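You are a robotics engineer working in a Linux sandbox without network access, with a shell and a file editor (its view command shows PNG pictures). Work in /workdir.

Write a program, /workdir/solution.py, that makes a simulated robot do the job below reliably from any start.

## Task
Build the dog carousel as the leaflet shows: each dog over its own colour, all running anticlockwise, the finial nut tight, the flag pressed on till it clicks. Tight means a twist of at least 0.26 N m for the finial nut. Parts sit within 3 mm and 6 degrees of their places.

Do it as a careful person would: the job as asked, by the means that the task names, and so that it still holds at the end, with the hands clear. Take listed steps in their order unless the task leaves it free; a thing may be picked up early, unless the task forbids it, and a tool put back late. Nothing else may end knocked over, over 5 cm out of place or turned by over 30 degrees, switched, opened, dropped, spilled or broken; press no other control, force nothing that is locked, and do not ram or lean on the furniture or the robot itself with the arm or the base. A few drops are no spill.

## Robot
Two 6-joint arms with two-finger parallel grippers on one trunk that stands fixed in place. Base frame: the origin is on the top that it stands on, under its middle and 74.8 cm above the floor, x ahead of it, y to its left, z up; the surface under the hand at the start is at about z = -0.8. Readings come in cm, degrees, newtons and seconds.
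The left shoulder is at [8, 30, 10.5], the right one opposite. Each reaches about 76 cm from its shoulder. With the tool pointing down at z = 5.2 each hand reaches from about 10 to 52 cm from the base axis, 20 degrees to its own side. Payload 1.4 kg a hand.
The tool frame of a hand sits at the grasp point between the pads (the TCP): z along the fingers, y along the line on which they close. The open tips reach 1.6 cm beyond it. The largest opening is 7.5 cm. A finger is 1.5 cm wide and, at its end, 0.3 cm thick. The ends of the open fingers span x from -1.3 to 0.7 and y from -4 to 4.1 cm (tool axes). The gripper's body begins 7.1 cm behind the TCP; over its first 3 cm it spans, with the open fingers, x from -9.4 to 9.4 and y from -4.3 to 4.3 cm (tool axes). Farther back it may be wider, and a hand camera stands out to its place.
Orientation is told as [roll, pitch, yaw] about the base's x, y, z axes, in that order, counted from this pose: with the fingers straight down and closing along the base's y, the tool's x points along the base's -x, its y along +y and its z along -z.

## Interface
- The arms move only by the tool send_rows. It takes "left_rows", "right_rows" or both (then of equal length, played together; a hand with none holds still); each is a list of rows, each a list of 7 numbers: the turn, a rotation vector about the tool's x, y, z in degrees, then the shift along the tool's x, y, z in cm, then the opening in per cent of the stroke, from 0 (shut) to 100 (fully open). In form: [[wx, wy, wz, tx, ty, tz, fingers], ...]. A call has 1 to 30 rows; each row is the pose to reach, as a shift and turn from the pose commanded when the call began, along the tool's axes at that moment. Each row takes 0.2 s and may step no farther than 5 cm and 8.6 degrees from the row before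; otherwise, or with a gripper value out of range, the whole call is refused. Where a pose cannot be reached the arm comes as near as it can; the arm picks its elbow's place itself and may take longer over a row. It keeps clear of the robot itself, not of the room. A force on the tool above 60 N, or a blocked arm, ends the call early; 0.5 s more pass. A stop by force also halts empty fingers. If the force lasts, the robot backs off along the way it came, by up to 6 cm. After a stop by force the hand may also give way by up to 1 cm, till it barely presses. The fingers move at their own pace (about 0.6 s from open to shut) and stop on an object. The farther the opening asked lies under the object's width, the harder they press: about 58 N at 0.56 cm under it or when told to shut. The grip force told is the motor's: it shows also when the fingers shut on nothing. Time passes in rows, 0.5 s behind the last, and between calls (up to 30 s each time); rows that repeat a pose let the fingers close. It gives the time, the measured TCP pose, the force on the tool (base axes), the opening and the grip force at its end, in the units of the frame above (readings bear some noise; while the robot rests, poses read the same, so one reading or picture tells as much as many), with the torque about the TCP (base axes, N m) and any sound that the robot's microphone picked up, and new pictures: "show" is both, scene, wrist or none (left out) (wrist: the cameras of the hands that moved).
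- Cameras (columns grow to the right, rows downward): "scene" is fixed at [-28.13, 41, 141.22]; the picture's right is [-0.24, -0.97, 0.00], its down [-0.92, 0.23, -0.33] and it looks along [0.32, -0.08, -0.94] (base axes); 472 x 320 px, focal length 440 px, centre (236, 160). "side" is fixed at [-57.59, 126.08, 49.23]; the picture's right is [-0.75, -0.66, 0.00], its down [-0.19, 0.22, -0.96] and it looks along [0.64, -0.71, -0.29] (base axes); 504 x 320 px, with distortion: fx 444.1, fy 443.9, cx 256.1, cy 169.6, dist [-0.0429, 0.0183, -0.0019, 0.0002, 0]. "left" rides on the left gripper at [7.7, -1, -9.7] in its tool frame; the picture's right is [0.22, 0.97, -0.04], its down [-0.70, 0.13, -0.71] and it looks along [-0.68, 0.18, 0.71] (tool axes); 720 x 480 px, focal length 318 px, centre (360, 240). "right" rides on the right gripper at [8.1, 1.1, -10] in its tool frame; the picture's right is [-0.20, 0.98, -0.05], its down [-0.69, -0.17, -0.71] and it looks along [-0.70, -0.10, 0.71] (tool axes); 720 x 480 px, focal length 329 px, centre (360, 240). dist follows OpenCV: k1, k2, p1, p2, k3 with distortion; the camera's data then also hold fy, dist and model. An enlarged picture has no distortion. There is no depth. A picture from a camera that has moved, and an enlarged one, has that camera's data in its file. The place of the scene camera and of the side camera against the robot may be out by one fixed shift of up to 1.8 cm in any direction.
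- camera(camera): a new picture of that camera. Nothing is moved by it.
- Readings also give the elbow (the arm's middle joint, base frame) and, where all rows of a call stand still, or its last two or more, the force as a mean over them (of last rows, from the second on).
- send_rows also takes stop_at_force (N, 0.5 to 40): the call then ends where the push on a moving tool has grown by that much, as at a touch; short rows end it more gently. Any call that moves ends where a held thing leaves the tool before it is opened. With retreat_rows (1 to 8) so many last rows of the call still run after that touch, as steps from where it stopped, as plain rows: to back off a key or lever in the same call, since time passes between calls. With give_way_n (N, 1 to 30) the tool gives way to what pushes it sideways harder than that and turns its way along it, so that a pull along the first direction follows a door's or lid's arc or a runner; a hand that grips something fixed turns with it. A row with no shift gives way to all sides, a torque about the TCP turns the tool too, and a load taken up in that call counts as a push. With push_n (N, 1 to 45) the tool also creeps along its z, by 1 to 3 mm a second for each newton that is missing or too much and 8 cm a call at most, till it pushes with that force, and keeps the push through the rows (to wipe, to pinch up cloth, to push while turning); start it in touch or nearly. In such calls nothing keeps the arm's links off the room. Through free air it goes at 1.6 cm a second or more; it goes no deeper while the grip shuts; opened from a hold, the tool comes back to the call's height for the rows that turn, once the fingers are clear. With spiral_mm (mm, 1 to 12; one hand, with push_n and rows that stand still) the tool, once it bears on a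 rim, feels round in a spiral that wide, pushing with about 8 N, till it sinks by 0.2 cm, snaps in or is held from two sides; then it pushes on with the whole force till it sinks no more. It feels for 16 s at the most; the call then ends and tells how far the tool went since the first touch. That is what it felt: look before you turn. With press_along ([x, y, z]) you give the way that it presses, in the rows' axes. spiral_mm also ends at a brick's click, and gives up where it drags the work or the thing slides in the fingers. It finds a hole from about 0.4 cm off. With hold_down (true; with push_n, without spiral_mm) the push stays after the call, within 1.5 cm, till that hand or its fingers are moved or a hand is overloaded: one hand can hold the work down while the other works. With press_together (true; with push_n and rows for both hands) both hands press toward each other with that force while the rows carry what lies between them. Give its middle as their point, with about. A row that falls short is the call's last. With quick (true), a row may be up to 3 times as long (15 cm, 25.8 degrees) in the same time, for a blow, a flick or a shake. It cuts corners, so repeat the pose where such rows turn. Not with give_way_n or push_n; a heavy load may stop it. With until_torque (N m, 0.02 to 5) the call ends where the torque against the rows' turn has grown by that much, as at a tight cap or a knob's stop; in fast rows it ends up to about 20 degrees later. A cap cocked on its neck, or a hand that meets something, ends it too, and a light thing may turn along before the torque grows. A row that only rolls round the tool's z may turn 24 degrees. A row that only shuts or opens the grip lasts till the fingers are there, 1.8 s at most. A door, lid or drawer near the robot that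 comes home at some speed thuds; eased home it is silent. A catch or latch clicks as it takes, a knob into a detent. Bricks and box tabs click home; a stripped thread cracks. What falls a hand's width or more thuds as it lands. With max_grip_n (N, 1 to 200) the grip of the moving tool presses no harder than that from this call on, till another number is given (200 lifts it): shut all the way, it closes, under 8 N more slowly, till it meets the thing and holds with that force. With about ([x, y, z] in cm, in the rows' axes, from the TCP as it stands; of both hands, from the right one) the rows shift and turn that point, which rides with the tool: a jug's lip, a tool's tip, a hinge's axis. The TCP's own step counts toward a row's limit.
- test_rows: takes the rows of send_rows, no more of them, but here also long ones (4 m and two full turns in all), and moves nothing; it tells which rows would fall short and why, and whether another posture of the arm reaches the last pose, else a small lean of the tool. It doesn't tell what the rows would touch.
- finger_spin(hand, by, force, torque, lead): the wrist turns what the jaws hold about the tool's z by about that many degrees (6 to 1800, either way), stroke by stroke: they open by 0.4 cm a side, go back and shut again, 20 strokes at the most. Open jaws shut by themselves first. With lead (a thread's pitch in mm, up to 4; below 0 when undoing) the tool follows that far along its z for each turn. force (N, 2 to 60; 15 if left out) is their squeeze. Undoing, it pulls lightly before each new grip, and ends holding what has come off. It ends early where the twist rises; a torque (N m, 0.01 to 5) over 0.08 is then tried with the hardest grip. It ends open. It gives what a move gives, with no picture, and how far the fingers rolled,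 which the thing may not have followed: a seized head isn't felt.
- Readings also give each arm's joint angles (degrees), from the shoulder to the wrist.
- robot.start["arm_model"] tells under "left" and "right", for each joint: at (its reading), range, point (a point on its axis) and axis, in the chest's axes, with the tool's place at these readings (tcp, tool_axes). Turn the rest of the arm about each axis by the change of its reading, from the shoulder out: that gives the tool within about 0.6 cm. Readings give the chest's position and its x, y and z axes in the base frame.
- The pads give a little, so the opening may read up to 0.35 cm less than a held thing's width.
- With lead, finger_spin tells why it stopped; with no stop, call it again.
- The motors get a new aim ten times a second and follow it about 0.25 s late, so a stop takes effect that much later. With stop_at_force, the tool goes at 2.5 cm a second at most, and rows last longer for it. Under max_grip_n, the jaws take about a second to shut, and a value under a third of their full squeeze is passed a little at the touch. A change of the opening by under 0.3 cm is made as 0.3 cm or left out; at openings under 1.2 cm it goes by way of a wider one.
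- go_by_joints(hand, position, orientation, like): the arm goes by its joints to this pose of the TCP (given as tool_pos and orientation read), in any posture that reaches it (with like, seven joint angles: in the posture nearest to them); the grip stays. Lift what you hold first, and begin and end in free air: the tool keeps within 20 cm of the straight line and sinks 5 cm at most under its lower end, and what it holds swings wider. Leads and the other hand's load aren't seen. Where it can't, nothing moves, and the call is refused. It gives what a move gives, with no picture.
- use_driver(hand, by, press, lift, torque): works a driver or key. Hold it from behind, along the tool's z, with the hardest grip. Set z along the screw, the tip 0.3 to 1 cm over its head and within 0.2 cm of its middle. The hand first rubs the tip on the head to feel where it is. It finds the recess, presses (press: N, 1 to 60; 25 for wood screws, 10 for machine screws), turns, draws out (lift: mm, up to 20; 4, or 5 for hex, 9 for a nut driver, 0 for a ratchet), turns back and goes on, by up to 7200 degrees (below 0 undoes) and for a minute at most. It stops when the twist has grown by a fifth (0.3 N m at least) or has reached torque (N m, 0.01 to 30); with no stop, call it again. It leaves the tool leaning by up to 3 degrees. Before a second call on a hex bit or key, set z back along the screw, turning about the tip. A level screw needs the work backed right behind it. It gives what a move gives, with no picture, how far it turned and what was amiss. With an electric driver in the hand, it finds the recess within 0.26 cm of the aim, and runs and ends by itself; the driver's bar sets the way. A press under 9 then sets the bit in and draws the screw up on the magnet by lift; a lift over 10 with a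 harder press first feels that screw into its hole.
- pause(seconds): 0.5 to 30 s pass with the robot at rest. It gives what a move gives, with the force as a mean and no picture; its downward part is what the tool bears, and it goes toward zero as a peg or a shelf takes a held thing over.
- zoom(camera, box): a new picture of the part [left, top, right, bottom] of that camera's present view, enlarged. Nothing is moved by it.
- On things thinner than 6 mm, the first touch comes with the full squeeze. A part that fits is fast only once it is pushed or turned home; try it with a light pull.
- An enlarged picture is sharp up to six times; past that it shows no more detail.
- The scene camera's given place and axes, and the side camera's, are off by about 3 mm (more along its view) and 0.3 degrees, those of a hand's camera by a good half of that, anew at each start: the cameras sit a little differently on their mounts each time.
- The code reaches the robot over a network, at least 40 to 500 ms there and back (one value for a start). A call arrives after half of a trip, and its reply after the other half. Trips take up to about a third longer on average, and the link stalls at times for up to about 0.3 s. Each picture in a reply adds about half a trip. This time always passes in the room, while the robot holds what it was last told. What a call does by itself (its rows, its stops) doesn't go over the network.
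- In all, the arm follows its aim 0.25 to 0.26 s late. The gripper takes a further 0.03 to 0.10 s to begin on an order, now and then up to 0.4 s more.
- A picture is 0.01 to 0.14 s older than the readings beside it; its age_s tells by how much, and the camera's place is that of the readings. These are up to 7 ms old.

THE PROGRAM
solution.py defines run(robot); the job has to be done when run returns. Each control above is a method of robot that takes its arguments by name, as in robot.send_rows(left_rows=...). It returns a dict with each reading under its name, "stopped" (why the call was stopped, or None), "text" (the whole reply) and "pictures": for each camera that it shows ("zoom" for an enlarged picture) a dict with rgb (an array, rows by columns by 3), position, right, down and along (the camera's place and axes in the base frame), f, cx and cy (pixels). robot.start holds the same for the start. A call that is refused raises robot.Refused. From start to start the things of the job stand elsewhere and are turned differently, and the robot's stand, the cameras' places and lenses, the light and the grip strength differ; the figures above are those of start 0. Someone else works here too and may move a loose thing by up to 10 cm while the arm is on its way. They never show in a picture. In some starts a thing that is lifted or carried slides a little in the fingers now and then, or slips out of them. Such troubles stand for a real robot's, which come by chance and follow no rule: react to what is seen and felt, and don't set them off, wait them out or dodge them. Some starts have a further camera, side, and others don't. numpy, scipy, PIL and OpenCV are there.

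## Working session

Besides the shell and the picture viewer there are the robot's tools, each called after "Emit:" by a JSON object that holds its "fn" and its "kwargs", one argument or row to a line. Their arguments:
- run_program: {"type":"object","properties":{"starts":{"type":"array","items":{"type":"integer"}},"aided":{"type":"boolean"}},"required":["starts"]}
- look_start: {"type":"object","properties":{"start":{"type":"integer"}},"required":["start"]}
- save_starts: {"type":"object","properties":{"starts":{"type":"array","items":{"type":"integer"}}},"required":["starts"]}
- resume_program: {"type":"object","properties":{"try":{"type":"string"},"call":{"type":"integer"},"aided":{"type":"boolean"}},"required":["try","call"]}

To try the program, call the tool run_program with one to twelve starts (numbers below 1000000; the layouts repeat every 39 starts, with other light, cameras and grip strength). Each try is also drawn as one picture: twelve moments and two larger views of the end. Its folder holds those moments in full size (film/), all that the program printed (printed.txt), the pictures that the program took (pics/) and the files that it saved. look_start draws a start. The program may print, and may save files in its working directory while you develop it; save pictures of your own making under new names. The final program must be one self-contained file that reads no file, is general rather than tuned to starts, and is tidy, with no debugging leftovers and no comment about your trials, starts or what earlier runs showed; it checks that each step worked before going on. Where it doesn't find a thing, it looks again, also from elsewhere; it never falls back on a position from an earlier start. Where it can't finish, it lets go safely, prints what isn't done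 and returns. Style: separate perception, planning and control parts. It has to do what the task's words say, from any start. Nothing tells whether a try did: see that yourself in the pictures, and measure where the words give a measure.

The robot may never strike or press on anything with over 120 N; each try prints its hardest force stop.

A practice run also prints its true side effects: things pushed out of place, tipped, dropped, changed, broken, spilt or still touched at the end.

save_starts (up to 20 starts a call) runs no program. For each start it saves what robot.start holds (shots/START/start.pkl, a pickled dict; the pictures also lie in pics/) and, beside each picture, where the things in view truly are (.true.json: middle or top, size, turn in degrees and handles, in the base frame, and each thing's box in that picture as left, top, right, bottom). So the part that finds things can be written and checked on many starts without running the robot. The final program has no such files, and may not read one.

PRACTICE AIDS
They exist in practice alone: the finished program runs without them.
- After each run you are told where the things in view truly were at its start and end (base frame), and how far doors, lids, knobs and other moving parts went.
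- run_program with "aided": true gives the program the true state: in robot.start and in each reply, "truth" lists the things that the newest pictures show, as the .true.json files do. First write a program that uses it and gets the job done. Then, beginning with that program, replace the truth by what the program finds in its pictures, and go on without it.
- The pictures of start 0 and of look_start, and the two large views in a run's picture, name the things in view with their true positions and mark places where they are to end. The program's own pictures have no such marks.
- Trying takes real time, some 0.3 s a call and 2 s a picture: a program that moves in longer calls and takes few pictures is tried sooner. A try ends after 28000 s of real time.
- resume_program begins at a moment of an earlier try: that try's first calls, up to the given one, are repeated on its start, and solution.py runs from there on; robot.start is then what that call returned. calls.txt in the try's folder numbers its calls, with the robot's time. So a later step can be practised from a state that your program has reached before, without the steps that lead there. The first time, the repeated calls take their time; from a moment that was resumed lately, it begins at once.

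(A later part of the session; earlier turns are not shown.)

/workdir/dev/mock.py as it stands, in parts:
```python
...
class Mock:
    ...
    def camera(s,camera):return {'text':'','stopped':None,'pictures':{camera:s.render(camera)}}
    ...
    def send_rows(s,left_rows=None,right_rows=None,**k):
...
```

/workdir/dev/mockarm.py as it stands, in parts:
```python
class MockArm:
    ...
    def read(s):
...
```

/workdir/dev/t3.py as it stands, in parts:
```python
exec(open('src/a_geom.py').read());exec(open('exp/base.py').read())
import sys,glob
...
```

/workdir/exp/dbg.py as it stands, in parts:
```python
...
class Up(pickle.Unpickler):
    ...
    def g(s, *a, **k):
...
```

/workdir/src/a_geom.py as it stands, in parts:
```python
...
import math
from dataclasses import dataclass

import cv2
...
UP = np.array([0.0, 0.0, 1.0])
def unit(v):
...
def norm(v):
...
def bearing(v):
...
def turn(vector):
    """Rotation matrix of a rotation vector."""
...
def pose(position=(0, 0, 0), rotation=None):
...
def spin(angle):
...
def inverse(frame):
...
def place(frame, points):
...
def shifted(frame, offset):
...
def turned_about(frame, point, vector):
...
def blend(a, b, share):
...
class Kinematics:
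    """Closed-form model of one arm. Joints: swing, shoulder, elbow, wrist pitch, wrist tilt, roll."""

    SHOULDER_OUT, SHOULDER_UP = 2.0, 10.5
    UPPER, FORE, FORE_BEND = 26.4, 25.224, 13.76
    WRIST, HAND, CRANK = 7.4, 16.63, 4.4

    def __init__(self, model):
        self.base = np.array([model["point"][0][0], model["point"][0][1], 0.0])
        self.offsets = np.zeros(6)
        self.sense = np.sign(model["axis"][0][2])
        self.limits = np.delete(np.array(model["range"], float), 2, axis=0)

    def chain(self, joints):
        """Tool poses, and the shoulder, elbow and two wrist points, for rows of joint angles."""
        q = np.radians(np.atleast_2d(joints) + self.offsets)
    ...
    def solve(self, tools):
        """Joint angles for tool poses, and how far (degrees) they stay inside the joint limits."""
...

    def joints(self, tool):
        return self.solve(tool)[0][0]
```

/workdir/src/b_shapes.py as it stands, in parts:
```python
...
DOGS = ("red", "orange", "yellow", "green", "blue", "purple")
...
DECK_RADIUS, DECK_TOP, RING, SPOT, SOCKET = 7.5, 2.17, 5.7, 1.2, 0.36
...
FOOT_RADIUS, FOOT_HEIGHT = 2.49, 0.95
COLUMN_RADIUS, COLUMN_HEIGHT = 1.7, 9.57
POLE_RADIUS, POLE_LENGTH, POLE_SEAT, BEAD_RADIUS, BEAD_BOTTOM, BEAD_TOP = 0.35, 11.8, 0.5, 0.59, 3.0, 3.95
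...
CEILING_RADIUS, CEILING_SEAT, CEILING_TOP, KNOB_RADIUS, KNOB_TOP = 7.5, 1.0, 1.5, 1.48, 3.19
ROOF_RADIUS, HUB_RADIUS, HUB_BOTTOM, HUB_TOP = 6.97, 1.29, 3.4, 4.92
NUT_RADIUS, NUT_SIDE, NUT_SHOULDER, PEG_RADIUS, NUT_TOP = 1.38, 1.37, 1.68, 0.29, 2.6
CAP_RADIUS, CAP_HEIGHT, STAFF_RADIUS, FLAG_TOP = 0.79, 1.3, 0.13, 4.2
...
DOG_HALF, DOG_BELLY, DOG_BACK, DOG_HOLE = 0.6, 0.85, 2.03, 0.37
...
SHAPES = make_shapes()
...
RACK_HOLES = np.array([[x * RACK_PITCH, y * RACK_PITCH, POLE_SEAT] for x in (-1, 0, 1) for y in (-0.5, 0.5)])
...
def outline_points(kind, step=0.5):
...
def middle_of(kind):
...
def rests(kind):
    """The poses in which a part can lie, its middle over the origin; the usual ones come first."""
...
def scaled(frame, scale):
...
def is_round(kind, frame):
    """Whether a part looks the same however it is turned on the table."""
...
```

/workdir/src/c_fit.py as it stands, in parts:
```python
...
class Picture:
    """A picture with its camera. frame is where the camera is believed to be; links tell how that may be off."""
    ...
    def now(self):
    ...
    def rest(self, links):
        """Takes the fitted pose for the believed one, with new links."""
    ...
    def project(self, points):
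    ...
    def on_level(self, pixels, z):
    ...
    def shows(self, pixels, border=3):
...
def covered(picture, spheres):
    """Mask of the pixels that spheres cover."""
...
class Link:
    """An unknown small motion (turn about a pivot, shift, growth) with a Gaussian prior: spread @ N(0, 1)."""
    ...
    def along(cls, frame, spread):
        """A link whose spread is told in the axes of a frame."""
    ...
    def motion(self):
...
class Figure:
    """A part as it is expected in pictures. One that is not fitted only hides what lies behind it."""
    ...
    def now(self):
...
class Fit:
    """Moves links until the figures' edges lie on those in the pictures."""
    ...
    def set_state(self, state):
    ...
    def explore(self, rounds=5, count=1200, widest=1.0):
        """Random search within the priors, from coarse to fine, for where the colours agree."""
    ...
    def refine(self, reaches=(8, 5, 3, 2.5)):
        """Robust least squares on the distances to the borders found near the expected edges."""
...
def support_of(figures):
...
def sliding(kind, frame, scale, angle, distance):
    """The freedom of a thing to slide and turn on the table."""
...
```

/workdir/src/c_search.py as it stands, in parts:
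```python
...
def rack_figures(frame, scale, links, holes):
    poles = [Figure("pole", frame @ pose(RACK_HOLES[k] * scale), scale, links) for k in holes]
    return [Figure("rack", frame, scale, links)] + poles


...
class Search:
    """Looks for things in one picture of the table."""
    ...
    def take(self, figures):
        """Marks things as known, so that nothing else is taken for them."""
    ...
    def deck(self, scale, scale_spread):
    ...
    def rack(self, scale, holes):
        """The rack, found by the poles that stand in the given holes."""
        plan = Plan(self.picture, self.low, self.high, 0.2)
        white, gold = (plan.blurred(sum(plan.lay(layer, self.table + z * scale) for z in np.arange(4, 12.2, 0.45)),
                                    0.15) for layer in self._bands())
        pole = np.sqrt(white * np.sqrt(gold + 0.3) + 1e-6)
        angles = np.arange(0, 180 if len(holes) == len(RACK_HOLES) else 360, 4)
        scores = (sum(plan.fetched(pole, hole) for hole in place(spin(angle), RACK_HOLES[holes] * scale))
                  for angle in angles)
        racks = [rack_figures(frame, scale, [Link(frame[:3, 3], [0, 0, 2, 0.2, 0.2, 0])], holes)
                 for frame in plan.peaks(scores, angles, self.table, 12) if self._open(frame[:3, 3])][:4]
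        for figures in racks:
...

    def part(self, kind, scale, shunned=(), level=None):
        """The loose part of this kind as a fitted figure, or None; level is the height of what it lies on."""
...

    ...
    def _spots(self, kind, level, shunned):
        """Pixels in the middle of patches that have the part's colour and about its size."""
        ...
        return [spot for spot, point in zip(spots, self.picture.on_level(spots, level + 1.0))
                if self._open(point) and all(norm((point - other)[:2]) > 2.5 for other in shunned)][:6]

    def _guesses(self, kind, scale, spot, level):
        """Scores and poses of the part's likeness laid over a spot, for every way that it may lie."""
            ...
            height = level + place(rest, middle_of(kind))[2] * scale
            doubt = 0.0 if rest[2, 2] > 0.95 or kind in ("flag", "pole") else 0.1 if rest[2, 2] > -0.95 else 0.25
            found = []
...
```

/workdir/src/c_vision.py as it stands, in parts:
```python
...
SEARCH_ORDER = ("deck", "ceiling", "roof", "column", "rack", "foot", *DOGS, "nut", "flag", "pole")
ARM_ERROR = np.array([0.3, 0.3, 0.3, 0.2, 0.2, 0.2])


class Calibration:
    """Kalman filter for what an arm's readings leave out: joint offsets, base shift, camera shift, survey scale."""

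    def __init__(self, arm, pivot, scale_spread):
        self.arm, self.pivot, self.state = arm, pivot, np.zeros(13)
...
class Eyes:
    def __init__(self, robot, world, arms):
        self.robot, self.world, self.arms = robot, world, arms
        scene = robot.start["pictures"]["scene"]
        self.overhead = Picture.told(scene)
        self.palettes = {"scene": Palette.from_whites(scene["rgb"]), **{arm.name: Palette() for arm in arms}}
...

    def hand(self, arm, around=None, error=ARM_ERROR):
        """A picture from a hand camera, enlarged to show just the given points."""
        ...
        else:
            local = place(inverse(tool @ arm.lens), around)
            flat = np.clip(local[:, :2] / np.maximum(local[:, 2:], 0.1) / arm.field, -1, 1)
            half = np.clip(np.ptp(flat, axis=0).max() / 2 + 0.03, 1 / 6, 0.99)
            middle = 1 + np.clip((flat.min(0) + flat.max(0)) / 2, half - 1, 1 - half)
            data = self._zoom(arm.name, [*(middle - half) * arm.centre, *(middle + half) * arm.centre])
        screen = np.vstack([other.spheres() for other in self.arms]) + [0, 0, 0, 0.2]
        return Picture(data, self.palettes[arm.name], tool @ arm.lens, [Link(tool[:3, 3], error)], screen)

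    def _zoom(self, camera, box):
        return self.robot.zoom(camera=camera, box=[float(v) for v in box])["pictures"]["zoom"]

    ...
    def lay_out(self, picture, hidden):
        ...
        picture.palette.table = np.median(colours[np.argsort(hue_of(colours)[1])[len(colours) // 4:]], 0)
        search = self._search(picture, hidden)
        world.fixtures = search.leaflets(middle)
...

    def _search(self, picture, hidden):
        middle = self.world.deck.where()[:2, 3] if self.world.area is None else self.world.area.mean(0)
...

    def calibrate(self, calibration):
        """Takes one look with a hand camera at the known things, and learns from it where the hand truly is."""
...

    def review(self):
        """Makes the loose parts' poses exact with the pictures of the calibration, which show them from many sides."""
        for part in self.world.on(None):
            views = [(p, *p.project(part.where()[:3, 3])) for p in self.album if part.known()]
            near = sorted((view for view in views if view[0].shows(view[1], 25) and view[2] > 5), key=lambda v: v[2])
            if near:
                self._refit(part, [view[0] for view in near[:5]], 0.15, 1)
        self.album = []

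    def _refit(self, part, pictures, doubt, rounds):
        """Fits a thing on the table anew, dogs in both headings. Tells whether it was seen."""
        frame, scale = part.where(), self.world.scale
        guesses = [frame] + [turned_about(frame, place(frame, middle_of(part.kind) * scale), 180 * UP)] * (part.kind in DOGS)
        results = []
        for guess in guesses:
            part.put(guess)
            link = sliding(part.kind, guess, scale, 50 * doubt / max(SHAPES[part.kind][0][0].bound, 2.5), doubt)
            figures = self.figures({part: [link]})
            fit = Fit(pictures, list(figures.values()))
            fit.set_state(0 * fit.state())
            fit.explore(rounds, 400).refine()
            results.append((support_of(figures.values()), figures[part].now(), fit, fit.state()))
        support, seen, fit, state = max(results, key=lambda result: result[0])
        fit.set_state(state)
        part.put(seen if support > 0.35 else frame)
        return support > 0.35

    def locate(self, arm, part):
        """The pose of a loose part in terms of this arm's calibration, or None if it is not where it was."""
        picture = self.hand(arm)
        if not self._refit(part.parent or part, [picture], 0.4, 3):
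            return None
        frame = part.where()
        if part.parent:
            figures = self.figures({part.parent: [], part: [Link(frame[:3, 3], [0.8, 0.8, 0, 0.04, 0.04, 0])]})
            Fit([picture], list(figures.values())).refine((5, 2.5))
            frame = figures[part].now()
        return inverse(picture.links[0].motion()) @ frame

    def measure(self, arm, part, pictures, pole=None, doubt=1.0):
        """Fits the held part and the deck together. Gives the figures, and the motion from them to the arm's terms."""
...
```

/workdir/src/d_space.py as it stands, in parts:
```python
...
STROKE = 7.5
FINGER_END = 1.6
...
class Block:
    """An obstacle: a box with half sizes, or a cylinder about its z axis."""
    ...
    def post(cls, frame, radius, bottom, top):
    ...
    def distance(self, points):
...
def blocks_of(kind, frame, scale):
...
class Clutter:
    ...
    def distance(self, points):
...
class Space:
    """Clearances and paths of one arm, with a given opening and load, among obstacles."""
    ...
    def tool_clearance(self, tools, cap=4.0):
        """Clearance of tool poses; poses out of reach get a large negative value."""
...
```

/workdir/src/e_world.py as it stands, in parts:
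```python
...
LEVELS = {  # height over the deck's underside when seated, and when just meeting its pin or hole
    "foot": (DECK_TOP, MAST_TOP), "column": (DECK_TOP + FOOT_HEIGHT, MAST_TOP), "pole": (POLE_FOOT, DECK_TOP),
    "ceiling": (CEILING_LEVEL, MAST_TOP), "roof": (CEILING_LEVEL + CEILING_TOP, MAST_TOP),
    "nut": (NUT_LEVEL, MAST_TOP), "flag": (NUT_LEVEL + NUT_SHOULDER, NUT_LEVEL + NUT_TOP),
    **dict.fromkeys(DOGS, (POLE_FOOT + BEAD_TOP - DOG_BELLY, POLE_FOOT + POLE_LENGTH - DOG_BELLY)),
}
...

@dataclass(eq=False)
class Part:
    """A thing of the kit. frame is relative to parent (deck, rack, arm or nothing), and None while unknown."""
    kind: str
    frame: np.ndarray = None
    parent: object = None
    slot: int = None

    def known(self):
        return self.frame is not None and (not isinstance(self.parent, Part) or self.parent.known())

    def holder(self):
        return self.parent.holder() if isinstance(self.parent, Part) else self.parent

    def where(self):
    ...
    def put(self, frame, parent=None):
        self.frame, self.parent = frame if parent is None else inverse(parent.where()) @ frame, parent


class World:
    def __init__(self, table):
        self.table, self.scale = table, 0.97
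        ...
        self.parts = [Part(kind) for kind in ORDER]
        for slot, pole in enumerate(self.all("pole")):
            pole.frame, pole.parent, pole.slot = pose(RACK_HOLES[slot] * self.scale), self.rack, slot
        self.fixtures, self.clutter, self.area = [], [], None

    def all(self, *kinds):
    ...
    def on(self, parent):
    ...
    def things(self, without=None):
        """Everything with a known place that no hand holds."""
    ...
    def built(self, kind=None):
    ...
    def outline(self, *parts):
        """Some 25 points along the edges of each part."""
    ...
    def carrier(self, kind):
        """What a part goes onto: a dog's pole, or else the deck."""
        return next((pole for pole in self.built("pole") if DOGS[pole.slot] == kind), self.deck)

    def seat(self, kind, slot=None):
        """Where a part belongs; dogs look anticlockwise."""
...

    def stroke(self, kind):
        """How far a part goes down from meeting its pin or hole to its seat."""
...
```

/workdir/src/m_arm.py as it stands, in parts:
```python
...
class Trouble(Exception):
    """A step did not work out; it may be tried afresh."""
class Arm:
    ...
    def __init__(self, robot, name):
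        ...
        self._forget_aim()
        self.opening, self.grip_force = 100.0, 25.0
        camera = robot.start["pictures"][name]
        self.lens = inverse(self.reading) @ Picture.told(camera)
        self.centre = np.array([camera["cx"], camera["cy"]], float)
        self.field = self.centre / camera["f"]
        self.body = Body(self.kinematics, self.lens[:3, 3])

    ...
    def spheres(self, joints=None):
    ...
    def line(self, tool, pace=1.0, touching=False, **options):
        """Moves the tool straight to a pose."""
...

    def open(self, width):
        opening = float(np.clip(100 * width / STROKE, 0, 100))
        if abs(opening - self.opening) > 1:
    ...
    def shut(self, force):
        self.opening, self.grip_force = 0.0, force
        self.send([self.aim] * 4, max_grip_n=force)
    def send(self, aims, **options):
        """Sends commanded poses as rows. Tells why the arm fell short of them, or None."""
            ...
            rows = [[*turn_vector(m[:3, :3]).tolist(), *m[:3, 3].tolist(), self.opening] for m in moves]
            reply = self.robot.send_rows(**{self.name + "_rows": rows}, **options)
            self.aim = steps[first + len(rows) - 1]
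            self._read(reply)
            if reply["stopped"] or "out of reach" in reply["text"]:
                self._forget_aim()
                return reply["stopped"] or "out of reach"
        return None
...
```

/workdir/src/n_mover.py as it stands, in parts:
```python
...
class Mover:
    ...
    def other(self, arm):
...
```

```bash
cd /workdir && export OMP_NUM_THREADS=1 && cp -r src /tmp/src_v0 && python3 - <<'E'
def edit(f,*pairs):
    s=open(f).read()
    for a,b in zip(pairs[::2],pairs[1::2]):
        assert s.count(a)==1,(f,a,s.count(a))
        s=s.replace(a,b)
    open(f,'w').write(s)
open('dev/ed.py','w').write('''def edit(f,*pairs):
    s=open(f).read()
    for a,b in zip(pairs[::2],pairs[1::2]):
        assert s.count(a)==1,(f,a,s.count(a))
        s=s.replace(a,b)
    open(f,'w').write(s)
def between(f,a,b,new):
    s=open(f).read();assert s.count(a)==1,(a,s.count(a));i=s.index(a);j=s.index(b,i+1) if b else len(s)
    open(f,'w').write(s[:i]+new+s[j:])
''')
exec(open('dev/ed.py').read())
edit('src/a_geom.py','''    WRIST, HAND, CRANK = 7.4, 16.63, 4.4
''','''    WRIST, HAND, CRANK = 7.4, 16.63, 4.4
    STIFFNESS = np.array([80.0, 80.0, 80.0, 10.0, 10.0, 10.0])  # N m per radian
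''','''    def joints(self, tool):
        return self.solve(tool)[0][0]
''','''    def joints(self, tool):
        return self.solve(tool)[0][0]

    def lead(self, joints, point):
        """By how much the joints' aims must lead them for a point on the tool to press down with one newton."""
        level, *heights = (self.chain(joints + step)[0][:, 2] @ [*point, 1] for step in np.eye(7, 6, -1) / 100)
        return np.degrees(np.degrees(level - heights).T / self.STIFFNESS)
''','from dataclasses import dataclass\n','from dataclasses import dataclass, field, replace\n')
E
cat > src/f_plan.py <<'E'


# ======================================================================================
# Planning: how to take a part and where to bring it
# ======================================================================================

PAD = np.array([-0.2, 0.0, 1.1])
FINGER_TIPS = np.array([[0.45, 0, FINGER_END], [-0.75, 0, FINGER_END]])
PINCHES = {  # axis of the part along which the fingers close, the point between them, width, cost
    "foot": [(1, (0, 0, 0.5), 2 * FOOT_RADIUS, 0)],
    "column": [(1, (0, 0, z), 2 * COLUMN_RADIUS, cost) for z, cost in ((5.5, 0), (7.8, 0.5))],
    "pole": [(1, (0, 0, z), 2 * POLE_RADIUS, cost) for z, cost in ((8.2, 0), (10.2, 0.4))],
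    "ceiling": [(1, (0, 0, CEILING_TOP + 0.85), 2 * KNOB_RADIUS, 0)],
    "roof": [(1, (0, 0, HUB_BOTTOM + 0.7), 2 * HUB_RADIUS, 0)],
    "nut": [(1, (0, 0, 0.8), 2 * NUT_RADIUS, 0)],
    "flag": [(1, (0, 0, 0.85), 2 * CAP_RADIUS, 0)],
    **dict.fromkeys(DOGS, [(1, (0, 0, 1.3), 2 * DOG_HALF, 0), (1, (0.9, 0, 1.3), 2 * DOG_HALF, 0.5),
                           (1, (-0.9, 0, 1.3), 2 * DOG_HALF, 0.5), (0, (-0.08, 0, 1.1), 3.4, 2.0),
                           (0, (0.17, 0, 2.2), 4.88, 2.5)]),
}
OPEN_BY, LOOSEN_BY = 1.7, 0.9
APPROACH, LIFT, HOVER = 4.0, 3.5, 1.8
FIRST_TURN = 75.0


@dataclass
class Move:
    """An arm takes a part at tool, has it at hold in the tool, and lets it go at a height of drop over target."""
    arm: object
    tool: np.ndarray
    hold: np.ndarray
    width: float
    cost: float = 0.0
    target: np.ndarray = None
    drop: float = 0.0
    final: bool = True


def likenesses(kind, frame):
    """The poses that stand for the same place of a part."""
    if kind in DOGS:
        return [frame]
    if abs(frame[2, 2]) > 0.95:
        return [frame @ spin(angle) for angle in range(0, 360, 15)]
    return [frame @ spin(bearing(frame[2, :2]))]


def grips(kind, frame, scale):
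    """The ways to hold a part: the tool poses that take it so, the width between the fingers, and a cost."""
    floor = place(frame, outline_points(kind) * scale)[:, 2].min()
    frames = np.array(likenesses(kind, frame))
    for axis, point, width, cost in PINCHES[kind]:
        closing, point = frames[0][:3, axis], place(frames[0], np.array(point) * scale)
        if abs(closing[2]) > 0.35:
            continue
        for y, lean in itertools.product([closing, -closing][:1 + (len(frames) == 1)], np.arange(-32, 50, 6)):
            x = unit(np.cross(UP, y))
            tool = pose(point, turn(-lean * y) @ np.stack([x, y, np.cross(x, y)], 1)) @ pose(-PAD)
            tool = shifted(tool, UP * max(max(floor + 0.12, point[2] - 0.6) - place(tool, FINGER_TIPS)[:, 2].min(), 0))
            dislike = (0.03 * abs(lean - 4) if kind == "pole" else 0.012 * abs(lean - 12)) + 0.06 * max(lean - 30, 0)
            yield frames @ inverse(frames[0]) @ tool, width * scale, cost + dislike


def backed(tool, distance):
    """Tool poses drawn back, mostly along their own axis."""
    return shifted(tool @ pose([0, 0, -0.7 * distance]), 0.35 * distance * UP)


def strain(kinematics, tools, force=0.0):
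    """How awkward tool poses are for an arm that presses down with a force; infinite where it cannot take them."""
    joints, margin = kinematics.solve(tools)
    if force:
        margin = np.minimum(margin, kinematics.margin(joints + force * kinematics.lead(joints, PAD)))
    elbow, tilt = joints[:, 2], np.abs(joints[:, 4] - 90)
    cost = (0.1 * np.maximum(8 - margin, 0) + 0.03 * np.maximum(tilt - 25, 0) + 0.004 * np.abs(joints[:, 5])
            + 0.04 * np.maximum(50 - elbow, 0) + 0.04 * np.maximum(elbow - 135, 0))
    return np.where((margin > 2.5) & (tilt < 62) & (elbow > 28) & (elbow < 158), cost, np.inf)


def cramp(clearance, least=0.25):
    return np.where(clearance > least, 2.0 * np.maximum(1.3 - clearance, 0) ** 2, np.inf)


class Planner:
    def __init__(self, world, arms):
        self.world, self.arms = world, arms

    def stands(self):
        """The robot's own fixed parts, and a fence on its right, where the cameras show too little."""
        bases = [pose(arm.kinematics.base * [1, 1, 0] + self.world.table * UP) for arm in self.arms]
        middle = shifted(blend(*bases, 0.5), [-6, 0, 0])
        return ([Block.post(middle, 6.5, 0, 4), Block.post(middle, 4.0, 0, 100), Block(pose([30, -70, 0]), [60, 20, 90])]
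                + [Block(base, [4.5, 11, 2.0]) for base in bases] + [Block.post(base, 5.5, 0, 11) for base in bases])

    def space(self, arm, width, without=None, load=None, more=(), below=0.0):
        blocks = self.stands() + self.world.blocks(without) + list(more)
        return Space(arm.body, blocks, self.world.table - below, min(width, STROKE), load)

    def nearest(self, frame):
        """The arms, the one nearer to a place first."""
        return sorted(self.arms, key=lambda arm: norm(frame[:3, 3] - arm.kinematics.base))

    def next_part(self):
        """The part that is due. Of the poles the handiest goes first, into the farthest socket."""
        world = self.world
        part = next((part for part in world.parts if not part.done), None)
        if part is None or part.kind != "pole" or not world.deck.known():
            return part
        poles = [pole for pole in world.all("pole") if not pole.done]
        part = next((pole for pole in poles if pole.parent is not world.rack or not pole.known()), None) or min(
            poles, key=lambda pole: min((move.cost for move in self.takings(pole, pole.where())), default=np.inf))
        if part.parent is not world.deck:
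            base = self.nearest(world.deck.where())[0].kinematics.base
            part.socket = max(set(range(len(DOGS))) - {pole.socket for pole in world.built("pole")},
                              key=lambda socket: norm(world.seat(Part("pole", socket=socket))[:3, 3] - base))
        return part

    def takings(self, part, frame, swing=0.0, force=0.0):
        """For each arm and grip the best way to take the part from a pose, the cheapest first.

        With swing and force the part is then to be turned clockwise and pressed down. What has failed costs more.
        """
        world, moves = self.world, []
        own = blocks_of(part.kind, frame, world.scale)
        for (tools, width, dislike), arm in itertools.product(grips(part.kind, frame, world.scale), self.arms):
            stages = [tools, backed(tools, APPROACH), shifted(tools, LIFT * UP)]
            work = [turned_about(tools, frame[:3, 3], -angle * UP) for angle in {0, swing / 2, swing} if force]
            cost = np.max([strain(arm.kinematics, stage) for stage in stages]
                          + [strain(arm.kinematics, stage, force) for stage in work], 0)
            able, wide = np.flatnonzero(np.isfinite(cost)), min(width + OPEN_BY, STROKE)
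            able = able[Space(arm.body, own, world.table, wide).tool_clearance(tools[able], 0.1) > 0.03]
            able = able[Space(arm.body, own, -np.inf, width).tool_clearance(tools[able], 0.1) > -0.2]
            if not len(able):
                continue
            space = self.space(arm, wide, part, below=1.0)
            room = np.min([space.tool_clearance(stage[able], 1.3) for stage in stages + work + [backed(tools, 2)]], 0)
            mess = Space(arm.body, world.clutter, -np.inf, wide).tool_clearance(tools[able], 1.0)
            cost = cost[able] + cramp(room) + 1.5 * (1 - mess) + dislike
            for failed in (move.tool for move in part.failures if move.arm is arm):
                cost += 1.5 * np.exp(-4 * ((tools[able, :3, :3] - failed[:3, :3]) ** 2).sum((1, 2)))
            if np.isfinite(cost.min()):
                tool = tools[able[cost.argmin()]]
                moves.append(Move(arm, tool, inverse(tool) @ frame, width, float(cost.min())))
        return sorted(moves, key=lambda move: move.cost)

    def seating(self, part, move):
        """The move completed by the best way down to the part's seat, or None."""
        arm, seat, stroke = move.arm, self.world.seat(part), self.world.stroke(part.kind)
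        heights = np.linspace(stroke + HOVER, 0, int((stroke + HOVER) / 0.7) + 2)
        targets = np.array(likenesses(part.kind, seat))
        tools = targets @ inverse(move.hold)
        cost = np.maximum(*(strain(arm.kinematics, shifted(tools, h * UP)) for h in (max(heights[0], 4.0), stroke / 2)))
        if part.kind == "nut":
            cost += strain(arm.kinematics, turned_about(tools, seat[:3, 3], -FIRST_TURN * UP))
        best, space = None, self.space(arm, move.width + LOOSEN_BY, part)
        for k in np.argsort(cost)[:8]:
            if cost[k] + move.cost >= (best.cost if best else np.inf):
                break
            room = np.minimum.accumulate(space.tool_clearance([shifted(tools[k], h * UP) for h in heights], 1.3))
            total = move.cost + cost[k] + cramp(room, 0.3) + (0.35 if part.kind in DOGS else 0.12) * heights
            total[heights > max(stroke - 2.5, 0)] = np.inf
            if total.min() < (best.cost if best else np.inf):
                best = replace(move, cost=total.min(), target=targets[k], drop=heights[total.argmin()], final=True)
        return best

    def direct(self, part, takings):
        best = None
        for taking in takings:
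            if best and taking.cost > best.cost - 0.1 * best.drop:
                break
            move = self.seating(part, taking)
            if move and (best is None or move.cost < best.cost):
                best = move
        return best

    def laying(self, part, move, frame):
        """The move completed by setting the part down on the table, or None."""
        targets = likenesses(part.kind, frame)
        if part.kind in DOGS and abs(move.hold[1, 0]) > 0.7:
            targets = [shifted(frame @ pose(rotation=turn([tilt, 0, 0])), 0.025 * abs(tilt) * UP)
                       for tilt in (0, -8, 8, -15, 15)]
        tools = np.array(targets) @ inverse(move.hold)
        space = self.space(move.arm, move.width + LOOSEN_BY, part, more=self.world.clutter, below=0.3)
        stages = [tools, shifted(tools, (LIFT + 1) * UP)]
        cost = np.max([strain(move.arm.kinematics, t) + cramp(space.tool_clearance(t, 1.3)) for t in stages], 0)
        cost += 2 * (np.array(targets)[:, 2, 3] - frame[2, 3])
        if np.isfinite(cost.min()):
            return replace(move, cost=move.cost + cost.min(), target=targets[cost.argmin()], drop=0.0, final=False)
        return None

    def free_spots(self, part, count):
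        """Separate places for the part among the kit's other parts, the handiest first."""
        world = self.world
        low, high = world.area.min(0), world.area.max(0)
        spots = np.array([[x, y, world.table + 0.7] for x in np.arange(low[0], high[0], 1.5)
                          for y in np.arange(low[1], high[1], 1.5)
                          if cv2.pointPolygonTest(world.area, (float(x), float(y)), False) > 0])
        room = np.min([block.distance(spots) for block in self.stands() + world.blocks(part) + world.clutter], 0)
        room -= np.linalg.norm(outline_points(part.kind)[:, :2], axis=1).max() * world.scale
        reach = np.linalg.norm(spots - self.nearest(world.deck.where())[0].kinematics.base, axis=1)
        cost = (0.05 * np.linalg.norm(spots - part.where()[:3, 3], axis=1) + 0.2 * np.maximum(np.abs(reach - 32) - 7, 0)
                - 0.5 * np.minimum(room, 4.5) + np.where(room > 0.8, 0, np.inf))
        while count and np.isfinite(cost.min()):
            spot, count = spots[cost.argmin()], count - 1
            cost[np.linalg.norm(spots - spot, axis=1) < 5] = np.inf
            yield pose([*spot[:2], world.table])

    def relay(self, part, takings):
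        """A move that sets the part down so that it can be taken to its seat, or at least stands it up."""
        best, least, tried = None, np.inf, 0
        yaw = bearing(self.world.seat(part)[:3, 0])
        for spot in self.free_spots(part, 10):
            for frame in (spot @ spin(yaw + a) for a in ((0, 60, -60, 120, -120, 180) if part.kind in DOGS else (0,))):
                move = next(filter(None, (self.laying(part, taking, frame) for taking in takings)), None)
                if move:
                    onward = self.direct(part, self.takings(part, frame))
                    cost = move.cost + (onward.cost if onward else 50)
                    best, least = (move, cost) if cost < least else (best, least)
                    tried += 4 if onward else 1
                    if tried >= 12:
                        return best
        return best

    def move(self, part, takings=None):
        """The next move of a part towards its seat, or None."""
        takings = takings or self.takings(part, part.where())
        return self.direct(part, takings) or self.relay(part, takings)
E
python3 - <<'E'
exec(open('/workdir/dev/ed.py').read())
between('src/e_world.py','@dataclass(eq=False)','    def known(self):','''@dataclass(eq=False)
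class Part:
    """A thing of the kit. frame is relative to parent (deck, rack, arm or nothing), and None while unknown."""
    kind: str
    frame: np.ndarray = None
    parent: object = None
    socket: int = None  # of a pole: where on the deck it goes
    sure: bool = False  # a hand camera has seen it where it is
    done: bool = False
    last: np.ndarray = None  # where it was before it went missing
    mistaken: list = field(default_factory=list)  # places of things that were wrongly taken for it
    failures: list = field(default_factory=list)  # moves that did not work out

''')
edit('src/e_world.py','''        self.frame, self.parent = frame if parent is None else inverse(parent.where()) @ frame, parent
''','''        self.frame, self.parent = frame if parent is None else inverse(parent.where()) @ frame, parent

    def lose(self):
        self.last, self.frame, self.parent, self.sure, self.done = self.where(), None, None, False, False
''','''        for slot, pole in enumerate(self.all("pole")):
            pole.frame, pole.parent, pole.slot = pose(RACK_HOLES[slot] * self.scale), self.rack, slot
''','''        for hole, pole in zip(RACK_HOLES, self.all("pole")):
            pole.frame, pole.parent = pose(hole * self.scale), self.rack
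''','DOGS[pole.slot]','DOGS[pole.socket]')
between('src/e_world.py','    def seat(self','    def stroke','''    def seat(self, part):
        """Where a part belongs; dogs look anticlockwise."""
        frame = pose(UP * LEVELS[part.kind][0] * self.scale)
        socket = DOGS.index(part.kind) if part.kind in DOGS else part.socket
        if socket is not None:
            frame = spin(60 * socket) @ pose([RING * self.scale, 0, 0]) @ spin(90) @ frame
        return self.deck.where() @ frame

    def height(self, part):
        """How far a part is above its seat."""
        return part.where()[2, 3] - self.seat(part)[2, 3]

''')
edit('src/c_search.py','pose(RACK_HOLES[k] * scale), scale, links) for k in holes]','pose(hole * scale), scale, links) for hole in holes]','RACK_HOLES[holes] * scale','holes * scale')
E
```

```text
(no output)
```

```bash
cd /workdir && export OMP_NUM_THREADS=1 && python3 - <<'E'
exec(open('/workdir/dev/ed.py').read())
edit('src/f_plan.py','''                       for tilt in (0, -8, 8, -15, 15)]
''','''                       for tilt in (0, -8, 8, -15, 15)]
        elif part.kind not in DOGS and len(targets) == 1:
            targets = [targets[0] @ spin(side - bearing(move.hold[1])) for side in (90, -90)]
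''','''        yaw = bearing(self.world.seat(part)[:3, 0])
        for spot in self.free_spots(part, 10):
            for frame in (spot @ spin(yaw + a) for a in ((0, 60, -60, 120, -120, 180) if part.kind in DOGS else (0,))):
''','''        yaw, ways = bearing(self.world.seat(part)[:3, 0]), rests(part.kind)
        present = int(np.argmax([rest[2, :3] @ part.where()[2, :3] for rest in ways]))
        frames = [spin(yaw + angle) @ scaled(ways[k], self.world.scale) for k in sorted({0, present})
                  for angle in ([0] if is_round(part.kind, ways[k]) else [0, 60, -60, 120, -120, 180])]
        for spot in self.free_spots(part, 10):
            for frame in spot @ frames:
''')
between('src/c_search.py','    def part(self','        best = None','''    def part(self, kind, scale, level, shunned=(), last=None):
        """The loose part of this kind as a fitted figure, or None. It lies at level, most likely near last."""
        spots = self._spots(kind, level, shunned)
        near = [spot for spot in spots if last is not None and norm(self.picture.on_level(spot, level)[:2] - last[:2, 3]) < 13]
        return self._best(kind, scale, near[:4], level) or self._best(kind, scale, spots[:6], level)

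    def guesses(self, kind, scale, spots, level):
        """Scores and poses that the part may have at these pixels, the best first."""
        return sorted((guess for spot in spots for guess in self._guesses(kind, scale, spot, level)), key=lambda g: -g[0])

    def _best(self, kind, scale, spots, level):
        guesses = self.guesses(kind, scale, spots, level)
''')
edit('src/c_search.py','for other in shunned)][:6]','for other in shunned)]','norm((point - other)[:2])','norm(point[:2] - other[:2, 3])',
 '''0.1 if rest[2, 2] > -0.95 else 0.25''','''0.12 if rest[2, 2] > -0.5 else 0.25''')
f='src/c_vision.py'
edit(f,'''ARM_ERROR = np.array([0.3, 0.3, 0.3, 0.2, 0.2, 0.2])
''','''ARM_ERROR = np.array([0.3, 0.3, 0.3, 0.2, 0.2, 0.2])
GRIP_PLAY = np.array([1.0, 2.0, 1.0, 0.12, 0.08, 0.12])
SEAT_PLAY = {"pole": [1.5, 1.5, 0, 0.04, 0.04, 0.1], "flag": [3, 3, 10, 0.04, 0.04, 0.2],
             **dict.fromkeys(DOGS, [2, 2, 6, 0.12, 0.12, 0.2])}
SNUG = [0.3, 0.3, 0, 0.03, 0.03, 0.2]
SEEN = 0.33  # a thing counts as seen with this share of its edges
''','''            local = place(inverse(tool @ arm.lens), around)
            flat = np.clip(local[:, :2] / np.maximum(local[:, 2:], 0.1) / arm.field, -1, 1)
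            half = np.clip(np.ptp(flat, axis=0).max() / 2 + 0.03, 1 / 6, 0.99)
            middle = 1 + np.clip((flat.min(0) + flat.max(0)) / 2, half - 1, 1 - half)
            data = self._zoom(arm.name, [*(middle - half) * arm.centre, *(middle + half) * arm.centre])
''','''            data = self._enlarged(arm.name, tool @ arm.lens, around)
''','''    def _zoom(self, camera, box):
''','''    def glance(self, parts):
        """A picture from the scene camera, enlarged to show just these things."""
        data = self._enlarged("scene", self.overhead, self.world.outline(*parts))
        screen = np.vstack([arm.spheres() for arm in self.arms]) + [0, 0, 0, 1.5]
        link = Link(parts[0].where()[:3, 3], [0.1, 0.1, 0.1, 0.15, 0.15, 0])
        return Picture(data, self.palettes["scene"], self.overhead, [link], screen)

    def _enlarged(self, camera, frame, points):
        whole, local = self.robot.start["pictures"][camera], place(inverse(frame), points)
        centre = np.array([whole["cx"], whole["cy"]], float)
        flat = np.clip(whole["f"] * local[:, :2] / np.maximum(local[:, 2:], 0.1) / centre, -1, 1)
        half = np.clip(np.ptp(flat, axis=0).max() / 2 + 0.03, 1 / 6, 0.99)
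        middle = 1 + np.clip((flat.min(0) + flat.max(0)) / 2, half - 1, 1 - half)
        return self._zoom(camera, [*(middle - half) * centre, *(middle + half) * centre])

    def _zoom(self, camera, box):
''','''        whole, local = self.robot.start["pictures"][camera], place''','''        whole, local = self.cameras[camera], place''',
'''        scene = robot.start["pictures"]["scene"]
''','''        self.cameras = robot.start["pictures"]
        scene = self.cameras["scene"]
''','def hand(self, arm, around=None, error=ARM_ERROR)','def hand(self, arm, around=None)','[Link(tool[:3, 3], error)]','[Link(tool[:3, 3], ARM_ERROR)]',
'search = self._search(picture, hidden)','search = self.search(picture, hidden)')
between(f,'    def _search(self','    def calibrate(self','''    def search(self, picture, hidden=None):
        middle = self.world.deck.where()[:2, 3] if self.world.area is None else self.world.area.mean(0)
        if hidden is None:
            hidden = covered(picture, np.vstack([arm.spheres() for arm in self.arms]))
        search = Search(picture, self.world.table, middle - [55, 60], middle + [35, 60], hidden)
        search.walls = self.world.fixtures
        return search

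    def find(self, search):
        """Looks for the things whose places are unknown: on the table, and on the deck if they were over it."""
        world = self.world
        search.take(self.figures({}).values())
        for part in [part for kind in SEARCH_ORDER for part in world.all(kind) if part.frame is None]:
            if part is world.deck:
                figure = self._find_deck(search)
            elif part is world.rack:
                figure = search.rack(world.scale, np.array([pole.frame[:3, 3] for pole in world.on(part)]) / world.scale)
            else:
                fell = part.last is not None and part.last[2, 3] > world.table + DECK_TOP
                levels = world.table + world.scale * np.array([0, DECK_TOP][:1 + fell])
                figure = next(filter(None, (search.part(part.kind, world.scale, level, part.mistaken, part.last)
                                            for level in levels)), None)
            if figure:
                part.put(figure.now())
                search.take(f for f in self.figures({part: []}).values() if f.fitted)

    def _find_deck(self, search):
        world = self.world
        lids = world.built("roof") or world.built("ceiling")
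        if not lids:
            return search.deck(world.scale, 0)
        lid = search.part(lids[0].kind, world.scale, world.table + lids[0].frame[2, 3])
        return lid and Figure("deck", pose([*lid.now()[:2, 3], world.table], world.deck.last[:3, :3]), world.scale)

    def check(self, picture, parts):
        """Forgets the places of those things that a picture should show but does not. Tells whether all are there."""
        gone = False
        for part in parts:
            figures = self.figures({part: [sliding(part.kind, part.where(), self.world.scale, 2, 0.2)]}).values()
            fit = Fit([picture], list(figures))
            fit.set_state(0 * fit.state())
            fit.refine((4, 2.5))
            if sum(figure.expected for figure in figures) > 25 and support_of(figures) < 0.6 * SEEN:
                part.lose()
                gone = True
        return not gone

''')
between(f,'    def review(self',None,'''    def review(self):
        """Makes the loose parts' poses exact with the pictures of the calibration, which show them from many sides."""
        for part in self.world.on(None):
            views = [(p, *p.project(part.where()[:3, 3])) for p in self.album if part.known()]
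            near = sorted((view for view in views if view[0].shows(view[1], 25) and view[2] > 5), key=lambda v: v[2])
            if near:
                self.identify(part, [view[0] for view in near[:5]])
        self.album = []

    def identify(self, part, pictures):
        """Settles from near views whether a thing on the table is the part, and how it lies."""
        frame, scale = part.where(), self.world.scale
        guesses = self._headings(part)
        support = self._refit(part, guesses, pictures, 0.25)
        if part in self.world.parts and (support < 0.55 or frame[2, 2] < 0.95):
            spot = pictures[0].project(place(frame, middle_of(part.kind) * scale))[0]
            level = place(frame, outline_points(part.kind, 0.1) * scale)[:, 2].min()
            guesses = [part.where()] + [g for _, g in self.search(pictures[0]).guesses(part.kind, scale, [spot], level)[:4]]
            support = self._refit(part, guesses, pictures, 0.25)
        part.sure = support > SEEN

    def locate(self, part, pictures, doubt=0.4):
        """The pose of a part in terms of the arm that took the first picture, or None if it is not where it was."""
        base = part.parent or part
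        if self._refit(base, [base.where()], pictures, doubt) < SEEN:
            base.lose()
            return None
        if part.parent and not self.inspect(part, pictures):
            return None
        return inverse(pictures[0].links[0].motion()) @ part.where()

    def inspect(self, part, pictures, guesses=()):
        """Measures how a part sits on the deck or in the rack. Tells whether it was seen."""
        def links(frame):
            return {part.parent: [], part: [Link(frame[:3, 3], SEAT_PLAY.get(part.kind, SNUG))]}

        support, figures = self._fit(part, [part.where(), *guesses], pictures, links, 1)
        if support > SEEN:
            part.put(figures[part].now(), part.parent)
        return support > SEEN

    def measure(self, part, pictures, doubt):
        """Fits the held part and the deck together. Gives the motion from there to the arm's terms, or None."""
        world, arm, carrier = self.world, part.parent, self.world.carrier(part.kind)

        def links(_):
            return {carrier: [Link(carrier.where()[:3, 3], SEAT_PLAY["pole"])], arm: pictures[0].links,
                    world.deck: [sliding("deck", world.deck.where(), world.scale, 1.5 * doubt, 0.15 * doubt)],
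                    part: [Link.along(arm.where() @ pose(PAD), doubt * GRIP_PLAY)]}

        support, figures = self._fit(part, self._headings(part)[:1 + (doubt > 1)], pictures, links, 3)
        if min(support, figures[world.deck].support()) < SEEN:
            return None
        to_arm = inverse(pictures[0].links[0].motion())
        part.put(to_arm @ figures[part].now(), arm)
        for thing in (world.deck, carrier):
            thing.put(figures[thing].now(), thing.parent)
        return to_arm

    def _headings(self, part):
        """The part's pose, and for a dog also the pose with head and tail exchanged."""
        middle = middle_of(part.kind) * self.world.scale
        return [part.where()] + [part.where() @ turned_about(np.eye(4), middle, 180 * UP)] * (part.kind in DOGS)

    def _refit(self, part, guesses, pictures, doubt):
        """Fits a thing on the table anew. Gives the share of its edges that were found."""
        def links(frame):
            angle = 50 * doubt / max(SHAPES[part.kind][0][0].bound, 2.5)
            return {part: [sliding(part.kind, frame, self.world.scale, angle, doubt)]}

        support, figures = self._fit(part, guesses, pictures, links, 3)
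        if support > SEEN:
            part.put(figures[part].now())
        return support

    def _fit(self, part, guesses, pictures, links, rounds):
        """Fits a part from several guesses of its pose. Gives the support and the figures of the best fit."""
        results, frame = [], part.frame
        for guess in guesses:
            part.put(guess, part.parent)
            figures = self.figures(links(guess))
            fit = Fit(pictures, list(figures.values()))
            fit.set_state(0 * fit.state())
            fit.explore(rounds, 500).refine()
            support = support_of([figures[thing] for thing in [part] + self.world.on(part)])
            results.append((support - 0.05 * bool(results), figures, fit, fit.state()))
        support, figures, fit, state = max(results, key=lambda result: result[0])
        fit.set_state(state)
        part.frame = frame
        return support, figures
''')
edit('src/m_arm.py','''    def open(self, width):
''','''    def press(self, tools, forces, **options):
        """Leads the tool through poses, one a row, while its pads press down with the given forces."""
        joints = self.kinematics.solve(tools)[0]
        lag = np.clip(np.diff(joints, axis=0, prepend=[self.goal]) / 0.1, -1, 1) * self.PLAY
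        aims = joints + self.sag + lag + np.reshape(forces, (-1, 1)) * self.kinematics.lead(joints, PAD)
        self.goal = joints[-1]
        return self.send(self.nominal.chain(np.clip(aims, *self.nominal.limits.T))[0], **options)

    def open(self, width):
''','''            reply = self.robot.send_rows(**{self.name + "_rows": rows}, **options)
''','''            try:
                reply = self.robot.send_rows(**{self.name + "_rows": rows}, **options)
            except self.robot.Refused as refusal:
                raise Trouble(f"the {self.name} arm refused a move: {refusal}") from refusal
            self.clicks += any(line.startswith("heard") and "click" in line for line in reply["text"].splitlines())
''','self.opening, self.grip_force = 100.0, 25.0','self.opening, self.clicks = 100.0, 0','self.opening, self.grip_force = 0.0, force','self.opening = 0.0',
'''        self.centre = np.array([camera["cx"], camera["cy"]], float)
        self.field = self.centre / camera["f"]
''','''        self.field = np.array([camera["cx"], camera["cy"]]) / camera["f"]
''')
E
grep -h heard runs/016_start*/log.txt | head -3; grep -rhi "commanded pose" runs/0*/log.txt runs/0*/printed.txt | head -3
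```

```text
[148 169s c31]   > send_rows right joints allow a turn about the tool's z of: [120.0, -110.0] | heard: thud
[125 166s c30]   > send_rows left joints allow a turn about the tool's z of: [130.0, -110.0] | heard: thud
travel STOP stopped in row 7 (right hand): the arm was blocked; the commanded pose is now the measured one
travel STOP stopped in row 7 (right hand): the arm was blocked (forearm on something outside); the commanded pose is now the measured one
travel STOP stopped in row 19 (right hand): the force on the tool passed its limit at 61 N (the readings are from after the stop); the commanded pose is now the measured one
```

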